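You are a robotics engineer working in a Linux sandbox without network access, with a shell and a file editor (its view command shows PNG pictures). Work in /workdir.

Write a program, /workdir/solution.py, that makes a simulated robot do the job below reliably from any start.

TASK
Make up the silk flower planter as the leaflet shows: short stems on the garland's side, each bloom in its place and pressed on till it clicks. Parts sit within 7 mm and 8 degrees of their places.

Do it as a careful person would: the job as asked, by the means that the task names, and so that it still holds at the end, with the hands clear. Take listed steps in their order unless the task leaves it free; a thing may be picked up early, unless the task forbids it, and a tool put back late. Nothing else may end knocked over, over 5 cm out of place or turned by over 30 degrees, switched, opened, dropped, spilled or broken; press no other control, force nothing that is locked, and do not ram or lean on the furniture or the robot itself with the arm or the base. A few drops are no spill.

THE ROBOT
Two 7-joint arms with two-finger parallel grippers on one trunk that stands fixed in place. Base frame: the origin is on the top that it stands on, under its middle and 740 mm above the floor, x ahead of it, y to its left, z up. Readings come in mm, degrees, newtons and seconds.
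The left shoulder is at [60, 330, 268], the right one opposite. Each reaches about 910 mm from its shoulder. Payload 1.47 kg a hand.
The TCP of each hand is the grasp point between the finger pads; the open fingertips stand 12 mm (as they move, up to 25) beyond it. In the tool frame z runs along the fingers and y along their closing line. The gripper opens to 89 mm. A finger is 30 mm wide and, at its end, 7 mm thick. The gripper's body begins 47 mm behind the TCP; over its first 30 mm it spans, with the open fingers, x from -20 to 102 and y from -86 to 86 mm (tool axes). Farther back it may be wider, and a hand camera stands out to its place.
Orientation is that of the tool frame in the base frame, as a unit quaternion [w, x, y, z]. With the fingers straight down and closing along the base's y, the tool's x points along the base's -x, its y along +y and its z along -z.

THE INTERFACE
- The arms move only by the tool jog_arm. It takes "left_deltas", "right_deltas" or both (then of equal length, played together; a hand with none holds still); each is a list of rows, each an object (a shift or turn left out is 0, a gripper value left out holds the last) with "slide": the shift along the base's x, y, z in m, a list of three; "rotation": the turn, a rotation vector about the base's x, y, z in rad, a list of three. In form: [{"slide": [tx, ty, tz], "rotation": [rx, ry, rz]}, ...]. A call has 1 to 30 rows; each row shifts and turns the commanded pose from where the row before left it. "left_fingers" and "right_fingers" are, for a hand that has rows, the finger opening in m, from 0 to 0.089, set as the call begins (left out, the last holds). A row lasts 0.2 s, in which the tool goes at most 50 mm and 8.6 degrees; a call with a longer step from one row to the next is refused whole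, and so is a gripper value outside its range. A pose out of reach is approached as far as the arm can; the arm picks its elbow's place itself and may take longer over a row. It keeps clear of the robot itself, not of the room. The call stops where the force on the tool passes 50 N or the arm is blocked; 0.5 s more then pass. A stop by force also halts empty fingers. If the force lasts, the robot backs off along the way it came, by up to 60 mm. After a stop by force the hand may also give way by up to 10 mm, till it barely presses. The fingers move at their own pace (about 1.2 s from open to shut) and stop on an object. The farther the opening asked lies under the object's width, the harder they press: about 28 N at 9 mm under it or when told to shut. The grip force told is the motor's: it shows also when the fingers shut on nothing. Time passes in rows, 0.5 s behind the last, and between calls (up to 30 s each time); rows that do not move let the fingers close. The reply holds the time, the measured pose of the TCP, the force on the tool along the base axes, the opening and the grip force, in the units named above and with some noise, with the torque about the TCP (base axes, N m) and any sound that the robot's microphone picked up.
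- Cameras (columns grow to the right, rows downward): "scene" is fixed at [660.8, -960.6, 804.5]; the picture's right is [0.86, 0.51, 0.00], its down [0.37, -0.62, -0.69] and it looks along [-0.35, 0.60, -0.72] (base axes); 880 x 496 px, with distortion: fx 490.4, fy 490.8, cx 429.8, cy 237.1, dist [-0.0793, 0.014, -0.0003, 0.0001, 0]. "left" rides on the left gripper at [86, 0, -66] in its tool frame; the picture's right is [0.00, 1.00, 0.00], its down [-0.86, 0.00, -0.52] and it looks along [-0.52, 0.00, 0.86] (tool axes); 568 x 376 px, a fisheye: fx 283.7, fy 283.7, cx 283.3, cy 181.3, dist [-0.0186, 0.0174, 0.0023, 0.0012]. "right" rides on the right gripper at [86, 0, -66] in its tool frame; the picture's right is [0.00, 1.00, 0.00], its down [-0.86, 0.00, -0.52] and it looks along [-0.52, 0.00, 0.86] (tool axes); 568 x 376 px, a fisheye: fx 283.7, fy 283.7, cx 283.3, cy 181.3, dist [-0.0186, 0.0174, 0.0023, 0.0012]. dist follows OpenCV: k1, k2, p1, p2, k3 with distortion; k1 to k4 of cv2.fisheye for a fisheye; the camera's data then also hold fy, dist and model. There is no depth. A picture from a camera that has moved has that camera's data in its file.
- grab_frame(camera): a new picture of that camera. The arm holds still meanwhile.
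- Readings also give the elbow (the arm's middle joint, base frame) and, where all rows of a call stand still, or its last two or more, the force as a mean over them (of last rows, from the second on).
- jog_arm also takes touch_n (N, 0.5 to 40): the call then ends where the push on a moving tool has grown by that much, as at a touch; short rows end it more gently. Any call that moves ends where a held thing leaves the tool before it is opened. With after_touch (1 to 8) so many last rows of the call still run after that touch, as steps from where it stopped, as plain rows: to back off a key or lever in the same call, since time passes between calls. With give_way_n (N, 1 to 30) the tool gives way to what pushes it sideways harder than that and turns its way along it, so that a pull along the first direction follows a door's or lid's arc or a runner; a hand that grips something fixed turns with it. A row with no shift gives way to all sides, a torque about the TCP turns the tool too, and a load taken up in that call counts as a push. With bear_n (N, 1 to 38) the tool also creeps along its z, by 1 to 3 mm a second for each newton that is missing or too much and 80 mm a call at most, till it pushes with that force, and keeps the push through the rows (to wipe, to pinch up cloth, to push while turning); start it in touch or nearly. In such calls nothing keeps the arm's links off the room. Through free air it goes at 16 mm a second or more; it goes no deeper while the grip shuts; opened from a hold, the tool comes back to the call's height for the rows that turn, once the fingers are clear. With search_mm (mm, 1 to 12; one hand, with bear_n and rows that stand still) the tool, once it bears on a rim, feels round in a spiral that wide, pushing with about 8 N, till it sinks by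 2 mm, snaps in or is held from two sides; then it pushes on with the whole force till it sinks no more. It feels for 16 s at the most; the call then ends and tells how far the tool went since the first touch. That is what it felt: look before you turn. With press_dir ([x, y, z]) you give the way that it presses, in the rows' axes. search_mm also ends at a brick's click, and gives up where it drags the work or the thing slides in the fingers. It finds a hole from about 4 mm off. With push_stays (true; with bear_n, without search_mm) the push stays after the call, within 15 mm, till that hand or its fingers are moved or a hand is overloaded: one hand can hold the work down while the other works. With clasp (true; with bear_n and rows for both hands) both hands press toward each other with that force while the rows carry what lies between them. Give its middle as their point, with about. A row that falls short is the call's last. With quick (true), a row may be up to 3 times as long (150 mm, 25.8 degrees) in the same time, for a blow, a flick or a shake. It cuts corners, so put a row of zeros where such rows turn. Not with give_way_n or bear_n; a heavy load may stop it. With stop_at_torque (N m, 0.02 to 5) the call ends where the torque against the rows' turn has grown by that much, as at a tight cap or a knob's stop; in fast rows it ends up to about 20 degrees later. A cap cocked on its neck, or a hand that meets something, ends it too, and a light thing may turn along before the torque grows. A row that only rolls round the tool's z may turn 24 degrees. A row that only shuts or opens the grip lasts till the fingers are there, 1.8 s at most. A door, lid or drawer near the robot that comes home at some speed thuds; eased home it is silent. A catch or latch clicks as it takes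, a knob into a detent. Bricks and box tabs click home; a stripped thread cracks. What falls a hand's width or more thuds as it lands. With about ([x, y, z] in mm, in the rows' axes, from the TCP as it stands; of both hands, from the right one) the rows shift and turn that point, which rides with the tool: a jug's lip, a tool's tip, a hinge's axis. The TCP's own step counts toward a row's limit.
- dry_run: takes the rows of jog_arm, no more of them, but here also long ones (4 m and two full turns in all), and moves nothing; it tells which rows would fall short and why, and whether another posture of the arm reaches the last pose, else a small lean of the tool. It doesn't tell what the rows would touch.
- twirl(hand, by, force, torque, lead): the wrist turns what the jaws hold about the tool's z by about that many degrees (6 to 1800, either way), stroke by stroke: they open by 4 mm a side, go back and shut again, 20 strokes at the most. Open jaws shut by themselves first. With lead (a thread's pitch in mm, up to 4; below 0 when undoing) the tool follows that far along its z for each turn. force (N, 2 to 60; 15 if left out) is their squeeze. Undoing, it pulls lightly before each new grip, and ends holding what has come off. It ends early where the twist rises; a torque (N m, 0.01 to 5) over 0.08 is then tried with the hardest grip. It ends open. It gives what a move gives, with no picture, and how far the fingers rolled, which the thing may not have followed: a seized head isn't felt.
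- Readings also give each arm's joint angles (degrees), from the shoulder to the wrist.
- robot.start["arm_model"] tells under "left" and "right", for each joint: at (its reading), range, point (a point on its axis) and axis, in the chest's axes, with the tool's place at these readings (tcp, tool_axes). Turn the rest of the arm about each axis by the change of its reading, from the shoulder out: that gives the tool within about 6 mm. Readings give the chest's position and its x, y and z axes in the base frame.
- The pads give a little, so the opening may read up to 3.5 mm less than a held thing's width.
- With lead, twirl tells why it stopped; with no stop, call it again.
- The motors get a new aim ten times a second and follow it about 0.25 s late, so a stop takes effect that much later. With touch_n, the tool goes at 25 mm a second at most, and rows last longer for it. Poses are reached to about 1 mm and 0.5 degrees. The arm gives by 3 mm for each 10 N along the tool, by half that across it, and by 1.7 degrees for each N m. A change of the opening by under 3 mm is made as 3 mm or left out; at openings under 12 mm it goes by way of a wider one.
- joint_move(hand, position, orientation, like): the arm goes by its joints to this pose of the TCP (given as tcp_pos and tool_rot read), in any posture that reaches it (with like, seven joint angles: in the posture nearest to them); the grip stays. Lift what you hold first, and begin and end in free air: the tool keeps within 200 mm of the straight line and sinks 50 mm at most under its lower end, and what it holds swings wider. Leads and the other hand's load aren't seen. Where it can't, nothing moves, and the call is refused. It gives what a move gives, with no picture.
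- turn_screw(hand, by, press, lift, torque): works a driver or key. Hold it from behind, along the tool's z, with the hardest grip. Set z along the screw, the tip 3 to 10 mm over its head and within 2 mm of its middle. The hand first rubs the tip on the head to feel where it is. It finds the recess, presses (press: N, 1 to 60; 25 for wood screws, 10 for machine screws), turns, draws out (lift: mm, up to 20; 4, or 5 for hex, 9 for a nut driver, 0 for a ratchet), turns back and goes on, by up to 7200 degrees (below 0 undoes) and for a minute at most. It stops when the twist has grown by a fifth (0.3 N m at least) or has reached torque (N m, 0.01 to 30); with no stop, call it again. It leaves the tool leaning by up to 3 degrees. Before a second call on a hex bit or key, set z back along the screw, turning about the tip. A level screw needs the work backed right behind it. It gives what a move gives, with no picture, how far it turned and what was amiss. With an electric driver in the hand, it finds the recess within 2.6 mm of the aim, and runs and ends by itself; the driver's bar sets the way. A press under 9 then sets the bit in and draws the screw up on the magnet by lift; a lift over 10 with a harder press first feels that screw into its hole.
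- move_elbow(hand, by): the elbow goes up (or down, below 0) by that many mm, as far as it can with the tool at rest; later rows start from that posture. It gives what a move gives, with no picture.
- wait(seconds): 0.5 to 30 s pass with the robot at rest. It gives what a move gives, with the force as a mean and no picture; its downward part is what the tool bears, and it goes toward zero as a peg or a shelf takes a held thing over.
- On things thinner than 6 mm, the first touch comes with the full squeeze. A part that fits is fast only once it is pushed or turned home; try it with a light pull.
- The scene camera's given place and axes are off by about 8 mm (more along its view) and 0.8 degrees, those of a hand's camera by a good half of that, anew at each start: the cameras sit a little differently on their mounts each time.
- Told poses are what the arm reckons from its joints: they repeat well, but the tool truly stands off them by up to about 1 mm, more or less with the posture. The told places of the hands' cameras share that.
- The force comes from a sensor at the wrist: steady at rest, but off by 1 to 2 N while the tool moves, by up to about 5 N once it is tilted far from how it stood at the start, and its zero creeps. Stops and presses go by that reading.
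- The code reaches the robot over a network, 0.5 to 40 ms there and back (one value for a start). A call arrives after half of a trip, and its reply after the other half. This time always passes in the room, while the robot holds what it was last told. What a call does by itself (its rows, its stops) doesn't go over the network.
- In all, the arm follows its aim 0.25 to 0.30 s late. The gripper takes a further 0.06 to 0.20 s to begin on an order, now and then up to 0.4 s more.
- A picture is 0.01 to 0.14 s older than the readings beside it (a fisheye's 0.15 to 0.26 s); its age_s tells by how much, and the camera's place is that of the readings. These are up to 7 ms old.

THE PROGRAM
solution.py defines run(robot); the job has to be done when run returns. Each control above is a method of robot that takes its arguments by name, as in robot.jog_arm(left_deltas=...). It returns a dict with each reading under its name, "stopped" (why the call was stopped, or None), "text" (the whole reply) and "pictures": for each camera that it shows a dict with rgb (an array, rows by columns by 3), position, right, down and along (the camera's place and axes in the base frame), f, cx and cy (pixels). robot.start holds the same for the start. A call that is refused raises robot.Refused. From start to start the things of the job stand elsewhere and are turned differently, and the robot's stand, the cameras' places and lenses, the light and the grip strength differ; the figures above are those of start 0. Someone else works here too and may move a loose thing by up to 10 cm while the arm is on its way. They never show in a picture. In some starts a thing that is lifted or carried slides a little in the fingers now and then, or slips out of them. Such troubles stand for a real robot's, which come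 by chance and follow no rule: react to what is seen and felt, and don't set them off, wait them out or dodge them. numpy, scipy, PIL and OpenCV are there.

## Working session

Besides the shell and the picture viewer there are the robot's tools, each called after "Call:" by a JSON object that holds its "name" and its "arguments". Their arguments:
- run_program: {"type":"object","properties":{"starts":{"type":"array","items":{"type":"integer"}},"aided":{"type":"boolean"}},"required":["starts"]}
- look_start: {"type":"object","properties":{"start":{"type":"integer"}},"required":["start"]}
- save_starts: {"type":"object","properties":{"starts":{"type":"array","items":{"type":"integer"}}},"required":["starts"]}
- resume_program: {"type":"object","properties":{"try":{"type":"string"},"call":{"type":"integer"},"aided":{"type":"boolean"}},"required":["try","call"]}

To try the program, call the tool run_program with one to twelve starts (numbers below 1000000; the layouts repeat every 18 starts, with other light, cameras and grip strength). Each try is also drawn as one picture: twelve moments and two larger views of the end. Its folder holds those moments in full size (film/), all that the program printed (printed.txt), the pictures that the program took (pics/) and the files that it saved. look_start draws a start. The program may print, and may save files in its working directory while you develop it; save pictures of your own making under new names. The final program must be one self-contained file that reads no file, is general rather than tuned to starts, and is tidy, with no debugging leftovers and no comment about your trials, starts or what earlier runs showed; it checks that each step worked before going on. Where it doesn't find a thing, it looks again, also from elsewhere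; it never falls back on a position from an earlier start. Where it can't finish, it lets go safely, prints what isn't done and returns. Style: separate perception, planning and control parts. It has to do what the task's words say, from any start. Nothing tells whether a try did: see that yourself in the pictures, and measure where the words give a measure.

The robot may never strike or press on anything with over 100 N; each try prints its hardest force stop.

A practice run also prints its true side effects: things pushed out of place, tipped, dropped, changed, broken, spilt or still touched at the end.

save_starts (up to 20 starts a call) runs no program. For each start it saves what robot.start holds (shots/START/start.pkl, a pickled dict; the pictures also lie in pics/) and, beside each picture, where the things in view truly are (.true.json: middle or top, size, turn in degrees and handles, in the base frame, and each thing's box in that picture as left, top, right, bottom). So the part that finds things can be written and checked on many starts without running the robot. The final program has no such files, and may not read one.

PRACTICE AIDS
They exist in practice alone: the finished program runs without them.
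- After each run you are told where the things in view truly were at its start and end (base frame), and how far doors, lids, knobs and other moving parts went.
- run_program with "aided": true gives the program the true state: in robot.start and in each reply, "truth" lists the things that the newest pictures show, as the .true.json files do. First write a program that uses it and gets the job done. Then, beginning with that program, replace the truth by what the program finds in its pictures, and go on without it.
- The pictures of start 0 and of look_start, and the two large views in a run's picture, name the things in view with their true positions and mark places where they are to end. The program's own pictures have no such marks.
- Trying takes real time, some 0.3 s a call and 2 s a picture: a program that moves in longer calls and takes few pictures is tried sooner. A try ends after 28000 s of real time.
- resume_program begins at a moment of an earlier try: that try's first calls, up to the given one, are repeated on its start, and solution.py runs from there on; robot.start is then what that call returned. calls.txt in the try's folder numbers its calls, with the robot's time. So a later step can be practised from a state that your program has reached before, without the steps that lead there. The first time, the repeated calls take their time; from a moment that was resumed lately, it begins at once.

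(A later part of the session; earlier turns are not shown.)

```bash
cd /workdir; cat src/p_grasp.py
```

```text
@dataclass
class Hold:
    """A way to grip: the thing as it then lies in the tool frame, the opening to come with and the one to ask."""
    load: object
    opening: float
    squeeze: float
    cost: float

    def tool_poses(self, thing):
        own = self.load.frames()[0].inverse()
        return [frame * own for frame in thing.frames()]

    def reach_down(self):
        """How much of a stem stands out beyond the fingers, toward its foot."""
        return ((np.array([(x, 0, fingertip(7)) for x in (-FINGER_HALF_WIDTH, FINGER_HALF_WIDTH)]) - self.load.foot)
                @ self.load.axis).min()


def holder_holds(holder, mounting):
    """The holder hangs by the middle of its upper edges, with the tool upright or slanted along it.

    To be mounted, it must be held by its top."""
    families = []
    rolls = [roll for roll in ((0,) if mounting else (0, 90, -90, 180)) if abs(abs(roll) - holder.lean) < 70]
    for roll, slant in itertools.product(rolls, (0, -13, 13, -25, 25)):
        width, height = np.roll(SIZES["holder"][1:], roll // 90)
        axes = turn((0, 1, 0), slant + 180)
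        corner = np.array([-FINGER_HALF_WIDTH * np.sign(axes[0, 2] * abs(slant)), 0, fingertip(width)])
        families.append([])
        for depth, play in itertools.product((24, 13.5), (20, 12)):
            top = Pose(corner * [0.3, 1, 1] + (depth + 0.7 * corner[0] * axes[0, 2]) * axes[:, 2], axes)
            load = Crate("holder", top * Pose(-(height + SIZES["holder"][2]) / 2 * UP)).rolled(roll)
            families[-1].append(Hold(load, width + play, width - 10, abs(slant) + 20 - play + 2.5 * (24 - depth)))
    return families


def stem_holds(stem, mounting):
    """Stems are held in a corner of the pads, under the leaves or else over them. Above 0, the slant turns the foot
    toward the camera. The bite is how far the corner reaches past the stem. A standing stem turns its leaves aside."""
    slants = (45, 55, 36, 65) if mounting else (90, -90, 70, -115, 45, -135)
    bites = (10, 8, 6, 4.5, 3.3) if mounting else (10, 8, 6, 4.5, 3.3, 2.4)
    if stem.kind == "short":
        spans = {52: 0, 108: 70}
    else:
        spans = {76: 0, 64: 8, 90: 12, 103: 25, **({} if mounting else {48: 40, 163: 70})}
    families, pads = [], hand_spheres(8)
    for top, slant in itertools.product(spans, slants):
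        axis, inward = turn((0, 1, 0), slant) @ -UP, np.sign(slant) * turn((0, 1, 0), slant)[:, 0]
        corner = np.array([-FINGER_HALF_WIDTH * np.sign(inward[0] + 1e-9 * slant), 0, fingertip(7)])
        families.append([])
        for bite, opening in itertools.product(bites, (26, 17)):
            along = top - min(bite * abs(axis[2] / axis[0]), 14) if abs(slant) <= 90 else top - 22
            load = Part(stem.kind, corner + bite * inward - along * axis, axis)
            cost = spans[top] + 10 * slants.index(slant) + 200 / bite - 20 + 1.5 * (26 - opening)
            if stem.lean < 45 or clearance([load.leaves()], pads[:, :3], pads[:, 3]).min() > -3.5:
                families[-1].append(Hold(load, opening, 0, cost))
    return [family for family in families if family]


def bloom_holds(bloom, mounting):
    """Blooms are held by their waist near a corner of the pads, with the socket slanted toward the camera. A steep
    hold is less sure, and is for mounting where room is short.

    One that is upside down is best held from far aside, so that it can be laid on its side. One that lies in a corner
    may have to be taken askew, between its face and its socket."""
    families, leans = [], [(slant, 0) for slant in (30, 37, 22, 44, 12)]
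    if bloom.overturned:
        leans = [] if mounting else [(slant, 0) for slant in (-141, 116, -146, 165, 145, -165)]
    elif not mounting:
        leans += [(slant, 0) for slant in (60, -15, 80, -40)]
        askew = [*itertools.product((50, 75, 25, -35), (-25, 25)), *itertools.product((15, 40, -20, 65), (-48, 48)),
                 *itertools.product((25, 0.1, -25), (-60, 60))]
        leans += askew * bool(bloom.lean > 25)
    for number, (slant, skew) in enumerate(leans):
        axis = turn((0, 1, 0), slant) @ turn((1, 0, 0), skew) @ -UP
        least = 5 * min(number, 9) + abs(skew) + 25 * (mounting and slant < 20)
        families.append([])
        for inset, opening in itertools.product((11, 7), (62, 53)):
            point = np.array([(inset - FINGER_HALF_WIDTH) * np.sign(slant), 0, fingertip(BLOOM_WIDTH) - inset])
            cost = least + 3 * (11 - inset) + 1.5 * (62 - opening)
            families[-1].append(Hold(Part(bloom.kind, point - BLOOM_WAIST * axis, axis), opening, 33, cost))
    return families


def holds(thing, mounting):
    """Families of holds that turn the arm alike, the best first."""
    ways = holder_holds if thing.kind == "holder" else stem_holds if thing.is_stem else bloom_holds
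    families = [sorted(family, key=lambda hold: hold.cost) for family in ways(thing, mounting)]
    return sorted(families, key=lambda family: family[0].cost)


@dataclass
class Visit:
    """Straight moves at a thing or its place. The open fingers go between goal and aside; the load goes between
    goal, above and aloft. The posture is that in which the arm begins them."""
    goal: Pose
    aside: Pose
    above: Pose
    aloft: Pose
    cost: float
    posture: np.ndarray = None

    def path(self, picking):
        return [self.aside, self.goal, self.above, self.aloft][::1 if picking else -1]


@dataclass
class Transfer:
    hand: str
    hold: Hold
    thing: object
    place: object
    pick: Visit
    put: Visit
    mounting: bool

    @property
    def grip_cost(self):
        return self.hold.cost + self.pick.cost

    @property
    def cost(self):
        return self.grip_cost + self.put.cost


HOVER = 65.0
LEAST_GAP, TIGHT_GAP, GOOD_GAP, TABLE_GAP = 1.0, 3.0, 12.0, 1.2


def grasp_gaps(room, centres, radii):
    """Like clearance, but foliage counts as a tight fit even some way into it."""
    leaves = clearance([solid for solid in room if isinstance(solid, Foliage)], centres, radii)
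    rest = clearance([solid for solid in room if not isinstance(solid, Foliage)], centres, radii)
    return np.minimum(rest, np.maximum(leaves, TIGHT_GAP + 0.25 * (leaves - TIGHT_GAP)))


def sweep(room, spheres, poses, shifts):
    """For straight ways that begin at the poses, the gap of each sphere at each step."""
    centres = carried(spheres, np.array([pose.R for pose in poses]), np.array([pose.p for pose in poses]))
    return grasp_gaps(room, centres + np.multiply.outer(np.linspace(0, 1, 6), shifts)[:, :, None], spheres[:, 3])


def tightness(gaps):
    """The cost of sweeps; infinite where they come too near."""
    each = gaps.min(0)
    least = each.min(1)
    costs = 1.5 * norm(np.maximum(GOOD_GAP - each, 0)) + 25 * np.maximum(TIGHT_GAP - least, 0)
    return np.where(least > LEAST_GAP, costs, np.inf)


def ways_out(room, spheres, poses, ways):
    """For each pose, the shift along the best of its ways that leads into free air, and its cost."""
    shifts = HOVER * unit([np.broadcast_to(way, (len(poses), 3)) for way in ways])
    sweeps = [sweep(room, spheres, poses, shift) for shift in shifts]
    costs = np.array([tightness(gaps) + 2 * np.maximum(TRAVEL_GAP - gaps[-1].min(1), 0) + 2 * k
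                      for k, gaps in enumerate(sweeps)])
    return shifts[costs.argmin(0), np.arange(len(poses))], costs.min(0)


def free_goals(room, spheres, goals):
    centres = carried(spheres, np.array([goal.R for goal in goals]), np.array([goal.p for goal in goals]))
    above = np.flatnonzero((centres[..., 2] - spheres[:, 3]).min(1) > TABLE_GAP)
    gaps = grasp_gaps(room, centres[above], spheres[:, 3]).min(1)
    return [goals[k] for k in above[gaps > LEAST_GAP]]


def visits(room, hold, thing, rise):
    """The visits at which the gripper stays clear of the room (less the table). The load is free so high above.

    A stem may graze what it lies against."""
    spheres = hand_spheres(hold.opening)
    goals = free_goals(room + KEEP_OUT, spheres, hold.tool_poses(thing))
    if not goals:
        return []
    back, aboves = -np.array([goal.R[:, 2] for goal in goals]), [goal.shifted(rise * UP) for goal in goals]
    if thing.kind in STEM_LENGTH:
        ways = [level(back), level(back) + 0.2 * UP] if thing.lean < 45 else [UP, back + UP]
    elif thing.kind in BLOOMS:
        ways = [back, thing.axis if thing.lean < 60 else UP, level(back) + 0.3 * UP]
    else:
        ways = [[UP - goal.R[2, 1] * goal.R[:, 1] for goal in goals]]
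    asides, open_costs = ways_out(room + KEEP_OUT, spheres, goals, ways)
    load, at_rest = hold.load.spheres(), thing.spheres()
    if thing.kind in STEM_LENGTH:
        load[:, 3] -= np.maximum(TIGHT_GAP - clearance(room, at_rest[:, :3], at_rest[:, 3]), 0)
    loaded = np.vstack([hand_spheres(hold.squeeze + 9), load])
    alofts, load_costs = ways_out(room, loaded, aboves, [UP, back + UP, level(back) + 0.3 * UP])
    costs = open_costs + 0.5 * load_costs
    if thing.kind in STEM_LENGTH and thing.lean > 45:
        costs += 60 * np.abs([goal.R[2, 1] for goal in goals])
    return [Visit(goal, goal.shifted(aside), above, above.shifted(aloft), cost)
            for goal, aside, above, aloft, cost in zip(goals, asides, aboves, alofts, costs) if np.isfinite(cost)]


def best_visit(space, here, options, picking):
    """The visit that the arm can make most easily, with its posture; None if it can make none."""
    if not options:
        return None
    options = sorted(options, key=lambda visit: visit.cost)[::len(options) // 25 + 1]
    index, q, slack = postures(space, [visit.path(picking)[0] for visit in options], max(16, 300 // len(options)), here)
    costs = (np.array([options[k].cost for k in index]) + 0.5 * strain(q) + 0.08 * effort(q, here)
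             + np.maximum(15 - slack, 0))
    for k in np.argsort(costs)[:24]:
        if follow(space, q[k], options[index[k]].path(picking)[1:]) is not None:
            return replace(options[index[k]], cost=costs[k], posture=q[k])
    return None


def sunk(thing):
    """How far a thing has to rise to be out of the planter or a hole, or off a stem's pin."""
    if thing.kind == "holder":
        return max(SIZES["planter"][2] - thing.box.bounds[0][2], 15.0)
    if thing.kind in STEM_LENGTH:
        tops = np.array([SIZES["block"][2], SIZES["holder"][2] + PLANTER_FLOOR]) - thing.foot[2]
        return tops[int(thing.foot[2] > 15)] if thing.lean < 45 else 20.0
    return PIN + 1


def drop_point(hold, place):
    """Where the load is let go. What goes into something goes as far down as the fingers allow, and sinks the rest.
    What is to come to rest on another side is turned far enough to tip the rest of the way."""
    if place.kind in BLOOMS:
        if place.lean < 45 or place.overturned:
            return place
        tipping = turn(np.cross(UP, place.axis), 76 - place.lean)
        return place.placed(Pose().turned(tipping, place.middle).shifted(5.5 * UP))
    if place.kind in STEM_LENGTH and place.lean < 45:
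        return place.placed(Pose(max(HOLE_DEPTH + 3.5 - hold.reach_down(), 0) * UP))
    if place.kind == "holder" and abs(place.pose.R[2] @ hold.load.pose.R[2]) < 0.5:
        corners, along = place.box.corners(), place.pose.R[:, 0]
        return place.placed(Pose().turned(turn(along, 31), corners[np.argmin(corners @ (np.cross(UP, along) + UP))]))
    spheres, floor = hand_spheres(hold.opening), SIZES["planter"][2] if place.kind == "holder" and place.seated else 0.0
    lowest = max((pose.out(spheres[:, :3])[:, 2] - spheres[:, 3]).min() for pose in hold.tool_poses(place))
    return place.placed(Pose(max(floor + 2.5 - lowest, 0.5) * UP))


def put_visits(room, hold, place):
    drop = drop_point(hold, place)
    return visits(room, hold, drop, sunk(drop) + 14)


def wary(visit, misses):
    """The visit, at a higher cost if grips like its own have failed."""
    alike = sum(np.all(np.array(visit.goal.gap(miss)) < (7, 20)) for miss in misses)
    return replace(visit, cost=visit.cost + 45 * alike)


def plan_transfer(space, here, room, thing, place, mounting, misses):
    """The best way for this arm to take the thing to the place; None if there is none."""
    best = None
    for family in holds(thing, mounting):
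        if best and family[0].cost > best.cost - 25:
            break
        options = []
        for hold in family:
            if len(options) == 3:
                break
            picks = [wary(visit, misses) for visit in visits(room, hold, thing, sunk(thing) + 14)]
            puts = put_visits(room, hold, place) if picks else []
            if puts:
                options.append((hold.cost + min(v.cost for v in picks) + min(v.cost for v in puts), hold, picks, puts))
        for _, hold, picks, puts in sorted(options, key=lambda option: option[0])[:2]:
            pick = best_visit(space.opened(hold.opening), here, picks, picking=True)
            put = pick and best_visit(space.opened(hold.opening), pick.posture, puts, picking=False)
            if put:
                plan = Transfer(space.arm.hand, hold, thing, place, pick, put, mounting)
                best = min(best or plan, plan, key=lambda plan: plan.cost)
                break
    return best


@dataclass
class Entry:
    """The holder leaning into the planter by one corner, which lies toward its end and its side."""
    goal: Pose
    corner: np.ndarray
    end: np.ndarray
    side: np.ndarray
    DIP, PLAY, STANDOFF = 7.0, 2.0, 5.0

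    def leans(self):
        """Corner down, long edge down, and level."""
        roll = turn(np.cross(UP, self.side), 12)
        return turn(np.cross(UP, self.end), 4) @ roll, roll, np.eye(3)

    def first_offset(self):
        return (SIZES["planter"][2] - self.corner[2] - self.DIP) * UP - self.STANDOFF * (self.end + self.side)

    def pose(self, lean, offset):
        return self.goal.turned(lean, self.corner).shifted(offset)


def best_entry(space, here, goal, holder):
    """The corner that leaves the gripper most room; the goal is the tool's pose at which the holder is let go."""
    options = []
    for signs in itertools.product((1, -1), repeat=2):
        corner = holder.pose.out(np.array([*signs, 0]) * SIZES["holder"] / 2)
        entry = Entry(goal, corner, *(sign * axis for sign, axis in zip(signs, holder.pose.R.T)))
        pose = entry.pose(entry.leans()[0], entry.first_offset())
        path = follow(space, here, [pose])
        if path is not None:
            options.append((space.tool_gap(pose.p[None], pose.R[None])[0] - 0.1 * strain(path[-1])[0], entry))
    if not options:
        raise Misfit("the arm can't lean the holder into the planter")
    return max(options, key=lambda option: option[0])[1]


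def covering(thing, parts):
    """The stems that lie across a thing."""
    if thing.kind == "holder":
        return [part for part in parts if thing.box.distance(part.probes() - 12 * UP).min() < 0]
    line = thing.at(np.linspace(0, thing.length, 40))
    above = []
    for stem in parts:
        if stem is not thing and stem.is_stem:
            points = stem.at(np.linspace(0, stem.length, 60))
            over = (cdist(level(line), level(points)) < (5 if thing.is_stem else 18)) & (points[:, 2] > line[:, 2:] + 2)
            above += [stem] * bool(over.any())
    return above


def resting_leans(thing):
    """How a thing may be set down, the best first: an overturned one is righted in steps, or else moved as it is."""
    if thing.kind == "holder":
        return [90 * (thing.lean > 135)]
    if thing.is_stem:
        return [90]
    return [ON_ITS_SIDE, UPSIDE_DOWN] if thing.overturned else [UPRIGHT] + [ON_ITS_SIDE] * bool(thing.lean > 25)


def resting_ways(kind, lean, spot, outward):
    """The ways in which a thing can rest at a spot, each with its cost for an arm that comes along this bearing."""
    ways = []
    for yaw in range(-180, 180, 45):
        if kind == "holder":
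            crate = Crate(kind, upright(spot, outward + yaw)).rolled(lean)
            ways.append((RANDOM.uniform(0, 20), crate.placed(Pose(-crate.box.bounds[0][2] * UP))))
        elif kind in STEM_LENGTH:
            axis = unit(heading(outward + 180 + yaw) + 18 / (STEM_LENGTH[kind] - 42) * UP)
            stem = Part(kind, spot - level(axis) * STEM_LENGTH[kind] / 2 + 3 * UP, axis)
            ways.append((0.2 * max(abs(yaw) - 60, 0), stem))
        elif lean == ON_ITS_SIDE or not yaw:
            axis = turn(heading(outward + 90 + yaw), lean) @ UP
            bloom = Part(kind, spot + BLOOM_RESTS[lean] * UP - BLOOM_WAIST * axis, axis)
            ways.append((RANDOM.uniform(0, 20) + 0.1 * abs(yaw), bloom))
    return ways


def resting_places(scene, thing, shoulder):
    """Places on bare table at which a thing could be set down, the handiest for an arm first."""
    spots = scene.table.points(45.0).reshape(-1, 3)
    handy = (np.abs(norm(spots - level(shoulder)) - 440) < 230) & (spots[:, 0] > 100)
    spots = spots[scene.table.holds(spots, 110) & handy]
    room, places = scene.room([thing]) + scene.fixtures, []
    spots = spots[clearance(room, spots + 15 * UP, 0.0) > 40]
    costs = (0.1 * np.abs(norm(spots - level(shoulder)) - 470) + 0.08 * norm(spots - thing.middle)
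             - 0.3 * clearance(room, spots + 15 * UP, 70.0))
    for lean, count in zip(resting_leans(thing), (8, 4)):
        options = [(cost + more, place) for cost, spot in zip(costs, spots)
                   for more, place in resting_ways(thing.kind, lean, spot, bearing(spot - shoulder))]
        chosen = []
        for _, place in sorted(options, key=lambda option: option[0]):
            spheres = place.spheres()
            if (clearance(room, spheres[:, :3], spheres[:, 3]).min() > 28
                    and all(norm(place.middle - seen.middle) > 40 for seen in chosen)):
                bare, pale = votes(shown(scene.views, level(spheres[:, :3]), scene.walls()), TABLE, PALE)
                chosen += [place] * bool((bare > pale).mean() > 0.9)
                if len(chosen) == count:
                    break
        places += chosen
    return places


class Planner:
    """Chooses the arm, the thing and the way. The stations map each hand, the likelier first, to its space and joints;
    the misses are the tool poses of grips that have failed."""
    EASY, HARD = 85.0, 150.0

    def __init__(self, scene, stations, misses):
        self.scene, self.stations, self.misses = scene, stations, misses

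    def transfer(self, hand, thing, place, mounting, without=()):
        room = self.scene.room([thing, *without])
        space, here = self.stations[hand]
        if norm([thing.middle, place.middle] - space.arm.shoulder).max() > 950:
            return None
        return plan_transfer(space.among(room + [TABLE_TOP]), here, room, thing, place, mounting, self.misses)

    def direct(self, things, place, without=()):
        """The best way to bring one of the things to the place. A change of arms counts against it."""
        best, least = None, np.inf
        for number, hand in enumerate(self.stations):
            for thing in things if least > self.EASY + 40 * number else []:
                plan = self.transfer(hand, thing, place, True, without)
                if plan and plan.cost + 35 * number < least:
                    best, least = plan, plan.cost + 35 * number
                if least < self.EASY:
                    break
        return best

    def aside(self, thing, place=None):
        """A way to set a thing down where it is free, and from where it can be brought to the place, if given.

        Spots that are handy for the nearer arm are tried first, then those for the other."""
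        shoulders = sorted((space.arm.shoulder for space, _ in self.stations.values()),
                           key=lambda shoulder: norm(shoulder - (place or thing).middle))
        spots = (spot for shoulder in shoulders for spot in resting_places(self.scene, thing, shoulder))
        for spot in spots if self.can_take(thing) else []:
            plans = [plan for hand in self.stations if (plan := self.transfer(hand, thing, spot, False))]
            onward = plans and place and self.direct([spot], place, [thing])
            if plans and (not place or onward and onward.grip_cost < self.EASY):
                return min(plans, key=lambda plan: plan.cost)
        return None

    def can_take(self, thing, without=()):
        room = self.scene.room([thing, *without])
        for family in holds(thing, False):
            options = [visit for hold in family[-3:] for visit in visits(room, hold, thing, sunk(thing) + 14)]
            if any(best_visit(space.among(room + [TABLE_TOP]), here, options, picking=True)
                   for space, here in self.stations.values()):
                return True
        return False

    def blockers(self, thing):
        """The parts that keep a thing from being taken, the worst first."""
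        gaps = {part: cdist(part.probes(), thing.probes()).min() for part in self.scene.loose if part is not thing}
        near = [part for part in sorted(gaps, key=gaps.get)[:3] if gaps[part] < 120]
        if self.can_take(thing) or not self.can_take(thing, near):
            return []
        return sorted(near, key=lambda part: not self.can_take(thing, [part]))

    def next_move(self, kind, place):
        """A transfer to the place or else one that prepares it: of a part to a handier spot, or out of the way.

        None if there is none."""
        loose = self.scene.loose
        needed = [solid for solid in place.solids() if not isinstance(solid, Foliage)]
        for part in loose:
            if min(solid.distance(part.probes()).min() for solid in needed) < 4:
                return part.kind == kind and self.direct([part], place) or self.aside(part)
        things = [self.scene.holder] if kind == "holder" else [part for part in loose if part.kind == kind]
        free = [thing for thing in things if not covering(thing, loose)]
        plan = self.direct(free, place)
        if plan and (plan.cost < self.HARD or plan.grip_cost < self.EASY):
            return plan
        for thing in free:
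            detour = self.aside(thing, place)
            if detour and (not plan or detour.pick.cost < plan.pick.cost - 15):
                return detour
        if plan:
            return plan
        for thing in things:
            for part in covering(thing, loose) or self.blockers(thing) + [thing]:
                detour = not covering(part, loose) and self.aside(part)
                if detour:
                    return detour
        return None
```

```bash
cd /workdir; sed -n 1,290p src/s_job.py
```

```text
SAFE_HEIGHT, SURVEY_HEIGHT = 313.0, 425.0
HEXAGONS = np.vstack([np.zeros(3), heading(np.array([0, 180, 60, 240, 120, 300])),
                      1.73 * heading(np.array([30, 210, 330, 150, 90, 270])), 2 * heading(np.array([0, 180]))])


class Job:
    """The leaflet's steps. One hand works while the other waits; after any trouble the table is looked over anew."""
    MOST_TROUBLES, MOST_MOVES = 14, 60

    def __init__(self, robot):
        self.rig = Rig(robot)
        self.scene = self.hand = self.plan = self.hold = None
        self.surveyed, self.way_back, self.misses = False, [], []
        self.calibrated, self.refined = set(), set()
        self.setbacks = Trouble, robot.Refused, ValueError, LookupError

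    # ---- The whole job

    def run(self):
        troubles, in_doubt = 0, True
        for _ in range(self.MOST_MOVES):
            try:
                if in_doubt:
                    self.recover()
                    self.survey()
                    self.put_loads_aside()
                    in_doubt = False
                if self.scene.open_steps():
                    self.advance()
                else:
                    self.check_result()
                    break
            except self.setbacks as trouble:
                print(f"Trouble: {trouble}.")
                in_doubt, troubles = True, troubles + 1
                if troubles > self.MOST_TROUBLES:
                    break
        self.finish()

    def advance(self):
        """Do the next thing that the leaflet asks for, or prepare it."""
        scene, step = self.scene, self.scene.open_steps()[0]
        if scene.seated and not scene.garland_known:
            return self.find_garland()
        for hole, _ in scene.mounted:
            if hole in scene.unchecked:
                return self.check_stem(hole)
        if scene.seated and not scene.mounted:
            for hand in (other(self.hand), self.hand):
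                self.refine_camera(hand)
        hole, plan = self.choose(step)
        plan = self.pick(plan)
        if plan and plan.mounting:
            self.put_home(plan, hole)
        elif plan:
            self.set_down([plan.place])

    def choose(self, step):
        """The hole to work toward, the farthest first, and the transfer to make for it."""
        places = {hole: self.scene.place(hole, kind) for hole, kind in step.items()}
        shoulder = self.rig.arms[self.nearest_hand()].shoulder
        for hole in sorted(places, key=lambda hole: -norm(places[hole].middle - shoulder)):
            plan = self.planner().next_move(step[hole], places[hole])
            if plan:
                return hole, plan
        if self.scene.unseen():
            raise Trouble("not found: " + ", ".join(self.scene.unseen()))
        raise Trouble(f"no way is found to bring {name(places[hole])} to its place")

    def check_result(self):
        """Look the finished planter over from both ends of its front."""
        self.use(self.nearest_hand())
        middle = self.scene.holder.pose.out((0, 0, 150))
        views = self.inspect(middle, 270, 45, bearing(self.scene.holder.pose.R[:, 1]))
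        for key in self.scene.mounted:
            if presence(self.scene.standing(*key), views, self.scene.walls()) < 0:
                raise Trouble(f"{name(self.scene.mounted[key])} is not at hole {key[0]}")

    def finish(self):
        self.surveyed = bool(self.scene and self.scene.crates)
        try:
            self.recover()
            self.put_loads_aside()
            if self.hand:
                self.park(self.hand)
        except self.setbacks as trouble:
            print(f"The hand stays where it is: {trouble}.")
        steps = self.scene.open_steps() if self.scene else STEPS
        undone = ", ".join(kind for step in steps for kind in step.values())
        print(f"Not done: {undone}." if undone else "The planter is made up.")

    def recover(self):
        """Open fingers that have lost their load, and draw back into free air."""
        rig = self.rig
        for hand, load in rig.held().items():
            if not rig.grips(hand, load.kind):
                rig.loads[hand] = None
                rig.fingers(hand, self.hold.opening)
        while self.way_back:
            rig.feel(self.hand, self.way_back.pop(), 15.0)

    def put_loads_aside(self):
        for hand in self.rig.held():
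            self.use(hand)
            self.check_load(self.rig.photo(hand))
            self.set_down(resting_places(self.scene, self.plan.thing, self.rig.arms[hand].shoulder))

    # ---- Arms

    def room(self):
        if self.surveyed:
            return self.scene.room() + [TABLE_TOP]
        return [self.scene.table.wall(), TABLE_TOP, Unexplored(self.scene.table, self.rig.shoulders)]

    def space(self):
        return self.rig.space(self.hand, self.room())

    def nearest_hand(self):
        table = self.scene.table
        planter = self.scene.crates.get("planter")
        work = planter.middle if planter else table.frame.out([*(table.low + table.high) / 2, 0])
        return min(HANDS, key=lambda hand: norm(self.rig.arms[hand].shoulder - work))

    def planner(self):
        """A planner that counts on the working arm making way for the other."""
        rig, stations = self.rig, {}
        for hand in (self.nearest_hand(), other(self.nearest_hand())):
            rest = rig.solids(other(hand))[:None if hand == self.hand else 1]
            stations[hand] = Space(rig.arms[hand], hand_spheres(50), [], rest), rig.joints(hand)
        return Planner(self.scene, stations, self.misses)

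    def park(self, hand):
        table, space = self.scene.table, self.rig.space(hand, self.room())
        middle = table.frame.into(self.rig.arms[self.nearest_hand()].shoulder)[0]
        work = Box(table.frame, (middle - 420, table.low[1] + 140, 0), (middle + 420, table.high[1] - 150, 600))
        self.rig.travel(space, parking(space, self.rig.joints(hand), work))

    def use(self, hand):
        if hand != self.hand:
            self.hand = hand
            self.park(other(hand))

    # ---- Looking

    def go_to_any(self, space, poses, costs, near=None, through=None):
        """Go to the handiest pose that the arm can get to, in a posture like the one given. False if to none.

        The way there may lead through another space."""
        here = self.rig.joints(space.arm.hand) if near is None else near
        for _ in range(3):
            found = poses and best_posture(space, here, poses, costs)
            if not found:
                break
            try:
                self.rig.travel(through or space, found[1])
                return True
            except NoWay:
                costs = costs + [300 * (norm(pose.p - poses[found[0]].p) < 90) for pose in poses]
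        return False

    def look_at(self, target, distance, slant, bearings, near=None, line=np.zeros(3)):
        """Close pictures of a point, one for each yaw and side of it that the hand can get to."""
        views = []
        for yaw, side in bearings:
            poses, costs = viewpoints(target, distance, slant, yaw, side, views, self.scene.room(), line)
            if self.go_to_any(self.space(), poses, costs, near):
                views.append(self.rig.photo(self.hand))
        return views

    def inspect(self, target, distance, slant, yaw, near=None, line=np.zeros(3)):
        """Close pictures of a point from either side of a yaw."""
        views = self.look_at(target, distance, slant, [(yaw, -1), (yaw, 1)], near, line)
        if not views:
            raise Trouble("no free place is found to look from")
        return views

    def look_round(self, target, distance, yaw):
        return self.look_at(target, distance, 20, [(yaw + turned, 0) for turned in (0, 120, 240)])

    def survey(self):
        """Look the table over from above, with more pictures and with the other hand while something is missing."""
        rig = self.rig
        overview = rig.photo("scene")
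        if self.scene is None:
            feet = [Turned(level(shoulder), UP, [(0, 75), (300, 75)]) for shoulder in rig.shoulders]
            self.scene = Scene(find_table(overview), CAMERA_POLE + feet)
        scene = self.scene
        held = list(rig.held().values())
        height = SURVEY_HEIGHT + 70 * len(held)
        self.surveyed, views = False, []
        for hand in HANDS:
            self.rise(hand, height + 15)
        coverage = Coverage(spots_to_survey(overview, scene.table, rig.shoulders), height)
        near = self.nearest_hand()
        for hand, most in ((near, 9), (other(near), 4), (near, 6), (other(near), 5)):
            self.use(hand)
            views += self.sweep(coverage, most)
            if not self.calibrated:
                views += self.calibrate(find_crate("holder", views, scene.table, least=0.5), views, 330)
            elif hand not in self.calibrated:
                self.compare(views)
            trusted = [rig.cameras[known] for known in self.calibrated]
            scene.take_stock([view for view in views if view.camera in trusted])
            if not scene.unseen(held):
                break
            coverage.wanted += 1
        if {"holder", "planter"} & set(scene.unseen(held)):
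            raise Trouble("not found: " + ", ".join(scene.unseen(held)))
        self.surveyed = True

    def rise(self, hand, height):
        """Bring an arm up from among the things that are known, to over whatever else may stand on the table."""
        rig, scene = self.rig, self.scene
        room = (scene.room() if scene.crates else [scene.table.wall()]) + [TABLE_TOP]
        known = rig.space(hand, room).including(rig.joints(hand))
        blind, pose = known.among(self.room()), rig.pose(hand)
        lack = SAFE_HEIGHT - (pose.out(known.tool_spheres[:, :3])[:, 2] - known.tool_spheres[:, 3]).min()
        if 0 < lack < 60 and follow(known, rig.joints(hand), [pose.shifted(lack * UP)]) is not None:
            rig.glide(hand, pose.shifted(lack * UP))
        here = rig.joints(hand)
        if blind.slack(here, TRAVEL_GAP)[0] < min(known.slack(here, TRAVEL_GAP)[0], 0) - 3:
            poses = [looking(level(pose.p) + shift + height * UP, 0, 25, yaw)
                     for yaw in range(0, 360, 45) for shift in 90 * HEXAGONS[:13]]
            self.go_to_any(blind, poses, np.zeros(len(poses)), through=known)

    def sweep(self, coverage, most):
        rig, hand = self.rig, self.hand
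        if not rig.loads[hand]:
            rig.fingers(hand, WIDE_OPEN)
        views = [rig.photo(hand)]
        coverage.add(views[0])
        while len(views) <= most and self.go_to_any(self.space(), *coverage.viewpoints(views[0])):
            views.append(rig.photo(hand))
            coverage.add(views[-1])
        for view in views:
            view.renew()
        return views

    def calibrate(self, holder, views, distance):
        """Learn how the hand's camera sits from pictures of the holder's holes; returns the pictures taken for it."""
        if holder is None:
            return []
        camera, former = self.rig.cameras[self.hand], self.rig.cameras[self.hand].correction
        close = self.look_round(holder.pose.out((0, 0, SIZES["holder"][2])), distance, bearing(holder.pose.R[:, 1]))
        own = [view for view in views + close if view.camera is camera]
        for reach in (18, 5):
            holder, count = fit_holes(holder, own, [camera], reach)
        if count >= 8 and camera.plausible:
            self.calibrated.add(self.hand)
        else:
            camera.correct(former)
        return close

    def compare(self, views):
        """Learn how the hand's camera sits from its pictures of things that the other camera has placed."""
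        camera = self.rig.cameras[self.hand]
        own = [view for view in views if view.camera is camera]
        things = [thing for thing in self.scene.things() if thing.kind != "leaflet"]
        if own and fit_camera(own, things) > 150 and camera.plausible:
            self.calibrated.add(self.hand)
        else:
            camera.correct(np.zeros(6))

    def refine_camera(self, hand):
        """Calibrate from close by, once, if that hand can get there."""
        holder = self.scene.holder
        in_reach = norm(level(holder.middle - self.rig.arms[hand].shoulder)) < 820
        if hand not in self.refined and holder.lean < 3 and in_reach:
            self.use(hand)
            self.scene.confirm(self.calibrate(holder, self.scene.views, 210), holder.middle)
            self.refined.add(hand)

    def find_garland(self):
        self.use(self.nearest_hand())
        planter, views = self.scene.crates["planter"], []
        shoulder = self.rig.arms[self.hand].shoulder
        for side, along in itertools.product((1, -1), (0, 1)):
            inward = planter.pose.R[:, 1] * np.sign(planter.pose.R[:, 1] @ (planter.middle - shoulder)) * side
            views += self.look_at(planter.middle - 38 * inward, 210, 52, [(bearing(inward), along)])
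            self.scene.confirm(views[-1:], planter.middle)
            self.scene.turn_to_garland(views)
            if self.scene.garland_known:
                return
        raise Trouble("the garland is not seen on either side")

    # ---- Picking

    def pick(self, plan):
        """Look closely at the thing, plan anew, and take it up. Returns the plan that is followed, if one is left."""
        rig, scene, hand = self.rig, self.scene, plan.hand
```

```bash
cd /workdir; sed -n 290,545p src/s_job.py
```

```text
        rig, scene, hand = self.rig, self.scene, plan.hand
        self.refine_camera(hand)
        self.use(hand)
        if hand not in self.calibrated:
            self.compare(self.look_round(plan.thing.middle, 300, yaw_of(plan.pick.goal)))
        thing = self.study(plan.thing, plan.pick)
        plan = self.planner().transfer(hand, thing, plan.place, plan.mounting)
        if plan is None:
            return None
        self.plan, self.hold, visit = plan, plan.hold, plan.pick
        self.misses.append(visit.goal)
        rig.fingers(hand, self.hold.opening)
        rig.travel(self.space(), visit.posture)
        view = rig.photo(hand)
        scene.confirm([view], thing.middle)
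        if thing.kind == "holder" and pushed_along(thing, view):
            raise Trouble("the holder has been moved along itself")
        self.way_back = [visit.aside]
        self.grip(visit.goal, thing)
        rig.loads[hand] = thing.placed(rig.pose(hand).inverse())
        scene.remove(thing)
        self.way_back = [visit.aloft, visit.above]
        self.withdraw()
        if not rig.grips(hand, thing.kind):
            raise Trouble(f"{name(thing)} did not come along")
        self.misses.pop()
        return plan

    def study(self, thing, visit):
        """The thing as it shows from the side on which it is to be taken and, if it lies askew, from others."""
        scene, is_stem = self.scene, thing.kind in STEM_LENGTH
        slant = 20 if thing.kind == "holder" else 28 if is_stem and thing.lean > 45 else 55
        line = thing.axis if is_stem else np.zeros(3)
        views = self.inspect(thing.middle, 200, slant, yaw_of(visit.goal), visit.posture, line)
        if thing.kind == "holder" and thing.lean > 3:
            sides = [(bearing(thing.pose.R[:, 0]) + side, 0) for side in (90, -90)]
            views += self.look_at(thing.middle, 230, 45, sides)
        scene.confirm(views, thing.middle)
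        thing = scene.restudy(thing, views if len(views) > 1 else views + scene.views)
        if thing.kind in BLOOMS and 20 < thing.lean < 160:
            thing = scene.restudy(thing, views + self.inspect(thing.middle, 200, 55, bearing(thing.axis)))
        return thing

    def grip(self, goal, thing):
        rig, hand = self.rig, self.hand
        short = rig.feel(hand, goal, 5.0, creep=8)
        if short > 3.5 or rig.pose(hand).gap(goal)[0] > 4.5:
            raise Trouble(f"the fingers came to a stop {short:.0f} mm short of {name(thing)}")
        if rig.state["stopped"]:
            rig.shift(hand, 1.5 * UP)
        width = rig.fingers(hand, self.hold.squeeze)
        if not rig.grips(hand, thing.kind):
            rig.fingers(hand, self.hold.opening)
            raise Trouble(f"the fingers closed to {width:.0f} mm on {name(thing)}")

    def withdraw(self):
        while self.way_back:
            self.rig.glide(self.hand, self.way_back.pop(), touch=12.0)

    # ---- Putting

    def put_home(self, plan, hole):
        """Mount the load. One that doesn't go home is set down at once, to be taken afresh."""
        try:
            if plan.thing.kind == "holder":
                self.seat_holder(plan)
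            elif plan.thing.is_stem:
                self.plant_stem(plan, hole)
            else:
                self.press_bloom(plan, hole)
        except Misfit:
            self.recover()
            self.put_loads_aside()
            raise

    def check_load(self, view):
        """Take in how the load lies in the fingers now."""
        rig, hand = self.rig, self.hand
        if not rig.grips(hand, rig.loads[hand].kind):
            raise Trouble(f"{name(rig.loads[hand])} is no longer in the hand")
        rig.loads[hand] = study_load(rig.loads[hand], view) or rig.loads[hand]
        self.hold = replace(self.hold, load=rig.loads[hand])

    def approach(self, places, planned=None):
        """Carry the load to just above the first of the places that the arm can reach; returns that and the visit.

        A visit that was planned will do if no better one is found and the load lies as it was meant to."""
        rig, hand = self.rig, self.hand
        for place in places:
            space = self.space()
            visit = best_visit(space, rig.joints(hand), put_visits(self.scene.room(), self.hold, place), picking=False)
            if visit is None and planned and self.aim(planned, place).gap(planned.goal)[0] < 3:
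                visit = planned
            if visit:
                rig.travel(space, visit.posture)
                self.way_back = [visit.aloft]
                rig.glide(hand, visit.above)
                return place, visit
        raise Misfit(f"{name(rig.loads[hand])} can't be brought to its place as it is held")

    def bring(self, places, planned=None):
        """Approach a place and check the load and the things round it. Returns the place, the visit and the picture."""
        place, visit = self.approach(places, planned)
        view = self.rig.photo(self.hand)
        self.check_load(view)
        self.scene.confirm([view], place.middle)
        return place, visit, view

    def aim(self, visit, place):
        """The tool pose, like the visit's, at which the load as it lies now is let go at the place."""
        held = self.rig.loads[self.hand].placed(visit.goal)
        goal = held.motion_to(drop_point(self.hold, place)) * visit.goal
        distance, angle = goal.gap(visit.goal)
        if distance > 14 or angle > 10:
            raise Misfit(f"{name(place)} has shifted in the hand")
        return goal

    def let_go(self, visit):
        rig, hand = self.rig, self.hand
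        rig.fingers(hand, self.hold.opening)
        rig.loads[hand] = None
        self.way_back = [rig.pose(hand).shifted(visit.aside.p - visit.goal.p)]
        self.withdraw()

    def probe(self, goal, depth, spacing, touch):
        """Lower the load past a rim that lies so far above the goal. Where it meets the rim, try beside; where it
        catches just below, push a little harder.

        Returns the goal as far aside as it went in."""
        rig, hand = self.rig, self.hand
        for offset in spacing * HEXAGONS @ turn(UP, yaw_of(goal)).T:
            aim = goal.shifted(offset)
            rig.glide(hand, aim.shifted((depth + 4) * UP))
            short = rig.feel(hand, aim.shifted((depth - 7) * UP), touch, creep=11)
            if 2.5 <= short < 5:
                short = rig.feel(hand, aim.shifted((depth - 7) * UP), 2 * touch, creep=5)
            if short < 2.5:
                return aim
            rig.shift(hand, (aim.p[2] + depth + 4 - rig.pose(hand).p[2]) * UP)
        raise Misfit(f"{name(rig.loads[hand])} does not go in")

    def sink(self, goal, touch, leeway):
        """Lower the load to the goal or till it bears, which must be within the leeway."""
        short = self.rig.feel(self.hand, goal, touch, creep=8)
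        if short > leeway:
            raise Misfit(f"{name(self.rig.loads[self.hand])} sticks {short:.0f} mm above its place")

    def seat_holder(self, plan):
        scene, planter = self.scene, self.scene.crates["planter"]
        views = self.inspect(planter.middle + 26 * UP, 250, 25, yaw_of(plan.put.goal), near=plan.put.posture)
        scene.confirm(views, planter.middle)
        self.check_load(views[-1])
        scene.add(fit_rim(planter, views))
        place, visit, _ = self.bring([scene.place(None, "holder")], plan.put)
        self.sink(self.enter_planter(self.aim(visit, place), drop_point(self.hold, place)), 8.0, 12.0)
        scene.add(planter_round(self.rig.held()[self.hand]))
        scene.add(scene.place(None, "holder"))
        self.let_go(visit)

    def enter_planter(self, goal, holder):
        """Dip a corner of the holder in, bring it up against the end wall and then the side wall, and level it.

        Returns the goal as far aside as the walls turned out to be."""
        rig, hand = self.rig, self.hand
        space = rig.space(hand, self.room(), hand_spheres(rig.opening(hand)))
        entry = best_entry(space, rig.joints(hand), goal, holder)
        leans, offset, stroke = entry.leans(), entry.first_offset(), entry.STANDOFF + entry.PLAY + 2.5
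        rig.glide(hand, entry.pose(leans[0], offset + (entry.DIP + 6) * UP))
        self.sink(entry.pose(leans[0], offset), 4.0, 2.5)
        for wall, lean, then in zip((entry.end, entry.side), leans, leans[1:]):
            short = rig.feel(hand, entry.pose(lean, offset + stroke * wall), 4.0, creep=stroke)
            offset = offset + (stroke - short + entry.DIP * (lean @ UP) @ wall - entry.PLAY) * wall
            rig.glide(hand, entry.pose(then, offset))
        return goal.shifted(level(offset))

    def plant_stem(self, plan, hole):
        scene, kind = self.scene, plan.thing.kind
        top = scene.holder.pose.out(HOLES[hole])
        views = self.inspect(top, 200, 28, yaw_of(plan.put.goal), near=plan.put.posture)
        scene.confirm(views, top)
        self.check_load(views[-1])
        scene.restudy_holder(views)
        place, visit, _ = self.bring([scene.place(hole, kind)], plan.put)
        goal, depth = self.aim(visit, place), sunk(drop_point(self.hold, place))
        scene.unchecked.add(hole)
        self.sink(self.probe(goal, depth, 3.5, 3.5), 4.0, max(depth - 14, 3))
        scene.mount(hole, place)
        self.let_go(visit)

    def check_stem(self, hole):
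        """See whether a stem has sunk to the bottom of its hole."""
        place = self.scene.place(hole, stem_for(hole))
        views = self.inspect(place.at(place.length - 45), 190, 60, yaw_of(self.rig.pose(self.hand)))
        self.scene.check_hole(hole, views)

    def press_bloom(self, plan, hole):
        rig, scene, hand, kind = self.rig, self.scene, self.hand, plan.thing.kind
        tip = scene.standing(hole, stem_for(hole)).tip
        views = self.inspect(tip - 15 * UP, 170, 58, yaw_of(plan.put.goal), near=plan.put.posture)
        scene.confirm(views, tip)
        self.check_load(views[-1])
        scene.restudy_stem(hole, views)
        _, visit, view = self.bring([scene.place(hole, kind)], plan.put)
        scene.restudy_stem(hole, views + [view.bare()] * 3)
        place = scene.place(hole, kind)
        idle = rig.force(hand)
        self.press(self.probe(self.aim(visit, place), sunk(place), 2.5, 3.0), idle)
        scene.mount(hole, place)
        self.let_go(visit)

    def press(self, goal, idle):
        """Push the bloom straight down, bit by bit, till it clicks; then take the push off."""
        rig, hand = self.rig, self.hand
        start = asked = rig.pose(hand).p
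        try:
            while not rig.heard("snap"):
                here = rig.pose(hand).p
                if norm(rig.force(hand) - idle) > 42 or here[2] < goal.p[2] - 9:
                    raise Misfit(f"{name(rig.loads[hand])} does not click")
                step = 0.7 * level(start - here) - 1.2 * UP
                rig.shift(hand, step)
                asked = asked + step
        finally:
            if not rig.state["stopped"]:
                rig.shift(hand, rig.pose(hand).p - asked)

    def set_down(self, places):
        """Put the load on the table, in a way that suits how it lies in the fingers or else how it was taken.

        One that meets the table early, as it lies askew, is pressed level."""
        try:
            place, visit, _ = self.bring(places)
            goal = self.aim(visit, place)
        except Misfit:
            self.withdraw()
            self.hold = self.plan.hold
            place, visit = self.approach(places)
            goal = visit.goal
        if self.rig.feel(self.hand, goal.shifted(-UP), 3.5, creep=8) > 8:
            self.rig.feel(self.hand, goal.shifted(-UP), 8.0, creep=8)
        self.scene.add(place)
        self.let_go(visit)


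def yaw_of(tool):
    """The way that the hand's camera faces, seen from above."""
    return bearing(tool.R[:, 1]) - 90


def run(robot):
    Job(robot).run()
```

```bash
cd /workdir; ls runs | tail -15; for s in 125 131; do echo == $s; ls runs/048_start$s | head -20; cat runs/048_start$s/printed.txt; done; cat tmp/dev.py; cat tmp/t_table.py; sed -n 270,302p src/d_fit.py
```

```text
047_start117
047_start118
047_start119
048_start120
048_start121
048_start122
048_start123
048_start124
048_start125
048_start126
048_start127
048_start128
048_start129
048_start130
048_start131
== 125
calls.txt
film
film.png
pics
printed.txt
solution.py
Trouble: the left arm was stopped: stopped in row 2 (left hand): the held thing left the tool; the commanded pose is now the measured one.
Trouble: the short stem sticks 10 mm above its place.
Trouble: the left arm was stopped on its way: stopped (left hand): the held thing left the tool; the commanded pose is now the measured one.
Trouble: no way is found to bring the purple bloom to its place.
Trouble: no way is found to bring the purple bloom to its place.
Trouble: no way is found to bring the purple bloom to its place.
Trouble: no way is found to bring the purple bloom to its place.
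Trouble: no way is found to bring the purple bloom to its place.
Trouble: no way is found to bring the purple bloom to its place.
Trouble: no way is found to bring the purple bloom to its place.
Trouble: no way is found to bring the purple bloom to its place.
Trouble: no way is found to bring the purple bloom to its place.
Trouble: no way is found to bring the purple bloom to its place.
Trouble: no way is found to bring the purple bloom to its place.
Trouble: no way is found to bring the purple bloom to its place.
Not done: purple.
== 131
calls.txt
film
film.png
pics
printed.txt
solution.py
Trouble: the short stem is no longer where it was seen.
Trouble: no stem is seen standing in hole 4.
Trouble: no way is found to bring the short stem to its place.
Trouble: no way is found to bring the short stem to its place.
Trouble: no way is found to bring the short stem to its place.
Trouble: no way is found to bring the short stem to its place.
Trouble: no way is found to bring the short stem to its place.
Trouble: no way is found to bring the short stem to its place.
Trouble: no way is found to bring the short stem to its place.
Trouble: no way is found to bring the short stem to its place.
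Trouble: no way is found to bring the short stem to its place.
Trouble: no way is found to bring the short stem to its place.
Trouble: no way is found to bring the short stem to its place.
Trouble: no way is found to bring the short stem to its place.
Trouble: no way is found to bring the short stem to its place.
Not done: short, red, white, red, yellow, purple, yellow.
import sys,pickle,glob,time,os
SRC=sorted(glob.glob('/workdir/src/*.py'))
for f in SRC: exec(compile(open(f).read(),f,'exec'))
np.set_printoptions(suppress=True,precision=2,linewidth=200)
class Fake:
    def __init__(s,model,state): s.start=dict(state,arm_model=model)
    def wait(s,seconds): return s.state
    def grab_frame(s,camera): return {'pictures':{camera:s.pic}}
def load(path):
    D=pickle.load(open(path if path.endswith('.pkl') else path+'/data.pkl','rb')); fk=Fake(D['model'],D['log'][0]['state']); rig=Rig(fk); V=[]
    for l in D['log']:
        fk.state=l['state']; fk.pic=dict(l['pic']); fk.pic['rgb']=cv2.imdecode(l['pic']['rgb'],1)
        v=rig.photo(l['cam']); v.tag=l['tag']; v.cam=l['cam']; v.tool=rig.pose(l['cam']) if l['cam'] in HANDS else None; V.append(v)
    return rig,V,D['truth']
def mont(ims,nc,sc=1,path='/workdir/tmp/a.png'):
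    ims=[cv2.resize(np.clip(i,0,255).astype(np.uint8),None,fx=sc,fy=sc,interpolation=cv2.INTER_AREA if sc<1 else cv2.INTER_CUBIC) for i in ims]
    ims=[i if i.ndim==3 else np.dstack([i]*3) for i in ims]
    h=max(i.shape[0] for i in ims); w=max(i.shape[1] for i in ims)
    ims=[cv2.copyMakeBorder(i,0,h-i.shape[0],0,w-i.shape[1],0) for i in ims]
    while len(ims)%nc: ims.append(ims[0]*0)
    cv2.imwrite(path,np.vstack([np.hstack(ims[k:k+nc]) for k in range(0,len(ims),nc)])[:,:,::-1])
def tpart(t):
    ax=heading(t['yaw'])*np.sin(np.radians(t['tilt']))+UP*np.cos(np.radians(t['tilt']))
    kind=t['name'].split()[0]; p=Part(kind,np.zeros(3),ax); c=np.array(t['centre'],float)
    if p.is_stem and t['tilt']>45: c=c+3*UP
    p.foot=c-ax*p.length/2; return p
PAL=np.zeros((256,3)); 
for b,c in ((TABLE,(110,150,200)),(WHITE,(255,255,255)),(WOOD,(220,160,90)),(OLIVE,(130,160,40)),(GREEN,(0,130,30)),(RED,(230,0,0)),(YELLOW,(255,240,0)),(PURPLE,(150,0,220))): PAL[b]=c
RUNS=['014_start0','015_start7','015_start5','015_start9','015_start12','015_start13','015_start14']
def calibrated(r):
    rig,V,T=load('/workdir/runs/'+r); table=find_table(V[0]); S=[v for v in V if v.tag=='survey']
    for v in S: v.renew()
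    h=find_crate('holder',S,table,least=0.5); C=[v for v in V if v.tag in('survey','calib')]
    for reach in (18,5):
        for cam in [rig.cameras[k] for k in HANDS if k!=V[1].cam]+[V[1].camera]: h,n=fit_holes(h,[v for v in C if v.camera is cam],[cam],reach)
        for v in V: v.renew()
    return rig,V,T,table,h

def report(found,T,name):
    left=[t for t in T if t['name'].endswith(name)]; seen=[]
    for t in left:
        if all(norm(np.array(t['centre'])-u['centre'])>3 for u in seen): seen.append(t)
    for p in found:
        c=p.at(p.length/2); t=min(seen,key=lambda t:norm(c-tpart(t).at(tpart(t).length/2))) if seen else None
        if t is None or norm(c-t['centre'])>25: print('    EXTRA',p.kind,c,getattr(p,'dbg','')); continue
        q=tpart(t); seen.remove(t); e=c-q.at(q.length/2); a=angle_between(p.axis,q.axis)
        if p.is_stem and t['tilt'] in ((86,69,91,93) if q.kind=='long' else (83,)): a=abs(p.lean-t['tilt'])
        bad=(p.is_stem and (p.kind!=q.kind or a>4)) or norm(e)>7.5
        print('    BAD' if bad else '    ok ',p.kind,q.kind,'tilt',t['tilt'],e.round(1),round(a,1),getattr(p,'dbg',''))
    for t in seen: print('    MISSED',t['name'],t['centre'],t['tilt'])
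def overlay(v,things,sc=2,box=None,gain=None):
    im=v.rgb*(gain or min(2.2,235/np.percentile(v.rgb,98)))
    im=cv2.resize(np.clip(im,0,255).astype(np.uint8),None,fx=sc,fy=sc,interpolation=cv2.INTER_CUBIC)
    for t in things:
        P,N,k=silhouette(v.pose.p,[s.corners() for s,_,_ in t.pieces()],4 if isinstance(t,Crate) else 1.5)
        for x,y in (v.pixels(P)+0.5)*sc-0.5:
            if 0<=x<im.shape[1]-1 and 0<=y<im.shape[0]-1: im[int(y+.5),int(x+.5)]=(255,0,255)
    if box is not None:
        c=((v.pixels(box[0])+.5)*sc).astype(int); h=box[1]; im=cv2.copyMakeBorder(im,2*h,2*h,2*h,2*h,0); c=np.clip(c,-h,[im.shape[1]-3*h,im.shape[0]-3*h])
        im=im[c[1]+h:c[1]+3*h,c[0]+h:c[0]+3*h]
    return im

def undump(d):
    return Crate(d[0],Pose(d[1],d[2]),bool(d[3] if len(d)>3 else d[0]=='holder' and abs(d[1][2]-8)<4)) if d[0] in SIZES or d[0]=='leaflet' else Part(*d)
class Run:
    def __init__(s,name):
        s.D=D=pickle.load(open(glob.glob('/workdir/runs/'+name+'/data.pkl')[0],'rb')); s.L=D['log']; s.E=D['events']
        s.fk=Fake(D['model'],s.L[0]['state']); s.rig=Rig(s.fk); t=D['table']; s.table=Table(Pose(t[0],t[1]),t[2],t[3]); s.cache={}
        for k,l in enumerate(s.L):
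            if len(s.rig.cameras[l['cam']].table_tints)<7: s.view(k)
        s.cache={}
    def at(s,n): return max(k for k,l in enumerate(s.L) if l['n']<=n)
    def corr(s,k,cam):
        return next((l['corr'] for l in s.L[k:] if l['cam']==cam),None)
    def view(s,k,corr=None):
        l=s.L[k]; s.fk.state=l['state']; s.fk.pic=dict(l['pic']); s.fk.pic['rgb']=cv2.imdecode(l['pic']['rgb'],1)
        s.rig.loads=dict.fromkeys(HANDS)
        if l['load']: s.rig.loads[l['cam']]=undump(l['load'])
        s.rig.cameras[l['cam']].correction=l['corr'] if corr is None else corr
        v=s.rig.photo(l['cam']); v.number=k; v.tag=l['tag']; v.cam=l['cam']; v.load=s.rig.loads.get(l['cam']); v.truth=l['truth']; return v
    def views(s,ks,last=None):
        last=max(ks)+1 if last is None else last
        def c(k):
            x=s.corr(last,s.L[k]['cam']); return [l['corr'] for l in s.L if l['cam']==s.L[k]['cam']][-1] if x is None else x
        return [s.view(k,c(k)) for k in ks]
    def event(s,what,n): return [e for e in s.E if e['what']==what and e['n']<=n][-1]
    def scene(s,e):
        feet=[Turned(level(a.shoulder),UP,[(0,75),(300,75)]) for a in s.rig.arms.values()]
        sc=Scene(s.table,CAMERA_POLE+feet); sc.crates={c[0]:undump(c) for c in e['crates']}; sc.loose=[undump(p) for p in e['loose']]
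        sc.mounted={k:undump(p) for k,p in e['mounted'].items()}; return sc
def zoom(v,things,at,h=150,sc=2,gain=None): return overlay(v,things,sc,(at,h),gain)
exec(open('/workdir/tmp/dev.py').read())
import json
from PIL import Image
def scene_view(f):
    pic=json.load(open(f.replace('.png','.json'))); pic['rgb']=np.asarray(Image.open(f).convert('RGB'))
    return View(pic,Camera(),np.vstack([POLE_SPHERES]))
if len(sys.argv)>1:
    ims=[]
    for f in sys.argv[1:]:
        v=scene_view(f); t=find_table(v); print(f,'tint',v.camera.table_tints[0],'yaw',bearing(t.frame.R[:,1]),t.low,t.high)
        c=t.frame.out(np.array([[*t.low,0],[t.high[0],t.low[1],0],[*t.high,0],[t.low[0],t.high[1],0],[*t.low,0]]))
        P=np.vstack([np.linspace(a,b,200) for a,b in zip(c,c[1:])]); im=v.rgb.copy(); cl=PAL[v.classes].copy()
        for x,y in v.pixels(P).round().astype(int):
            for i in (im,cl): cv2.circle(i,(int(x),int(y)),1,(255,0,255),-1)
        ims+=[im,cl]
    mont(ims,2,0.8)
    best = np.zeros(3)
    for spread in (1.0, 0.15):
        moves = best + spread * grid(*[np.linspace(-reach, reach, 17) for reach in (5, 5, 2)]).reshape(-1, 3)
        cells = np.rint((moves @ effect.T - offsets[0]) / step).astype(int)
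        best = moves[np.argmax(response[np.arange(len(points)), cells].sum(1) - 1e-3 * norm(moves) ** 2)]
    return Crate("planter", planter.pose * upright((*best[:2], 0), best[2]))


def garland_side(planter, views, walls):
    """The views' votes for the garland being on the planter's +y wall, less those for its -y wall.

    Blue paint on a wall is one vote for it; a wall that shows plain from in front is half a vote for the other."""
    total = 0.0
    for side, view in itertools.product((-1, 1), views):
        face = grid(np.arange(-90, 90), [side * (SIZES["planter"][1] / 2 + 0.3)], np.arange(12, 46))
        points = planter.pose.out(face.reshape(-1, 3))
        pixels, sight = view.pixels(points), view.pose.p - points.mean(0)
        clear = (view.read(view.classes, pixels) & (TABLE | PALE | PURPLE) > 0) & ~view.behind(points, walls)
        slant = angle_between(sight, side * planter.pose.R[:, 1])
        if clear.mean() > 0.5 and norm(sight) < 420 and slant < 76:
            blue = view.read(view.tint[..., 1], pixels)[clear]
            painted = (blue > np.median(blue) + 0.2).mean() > 0.04
            total += side * (1.0 if painted else -0.5 * (slant < 55))
    return total


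def presence(thing, views, walls):
    """From -1 where the views show a thing not to be there to 1 where they show its colour; 0 if they don't tell."""
    against = TABLE if isinstance(thing, Crate) else BACKGROUND
    yes, no = votes(shown(views, thing.probes(), walls, grow=2), COLOURS[thing.kind], against)
    return (yes.sum() - no.sum()) / (yes.sum() + no.sum() + 6)
```

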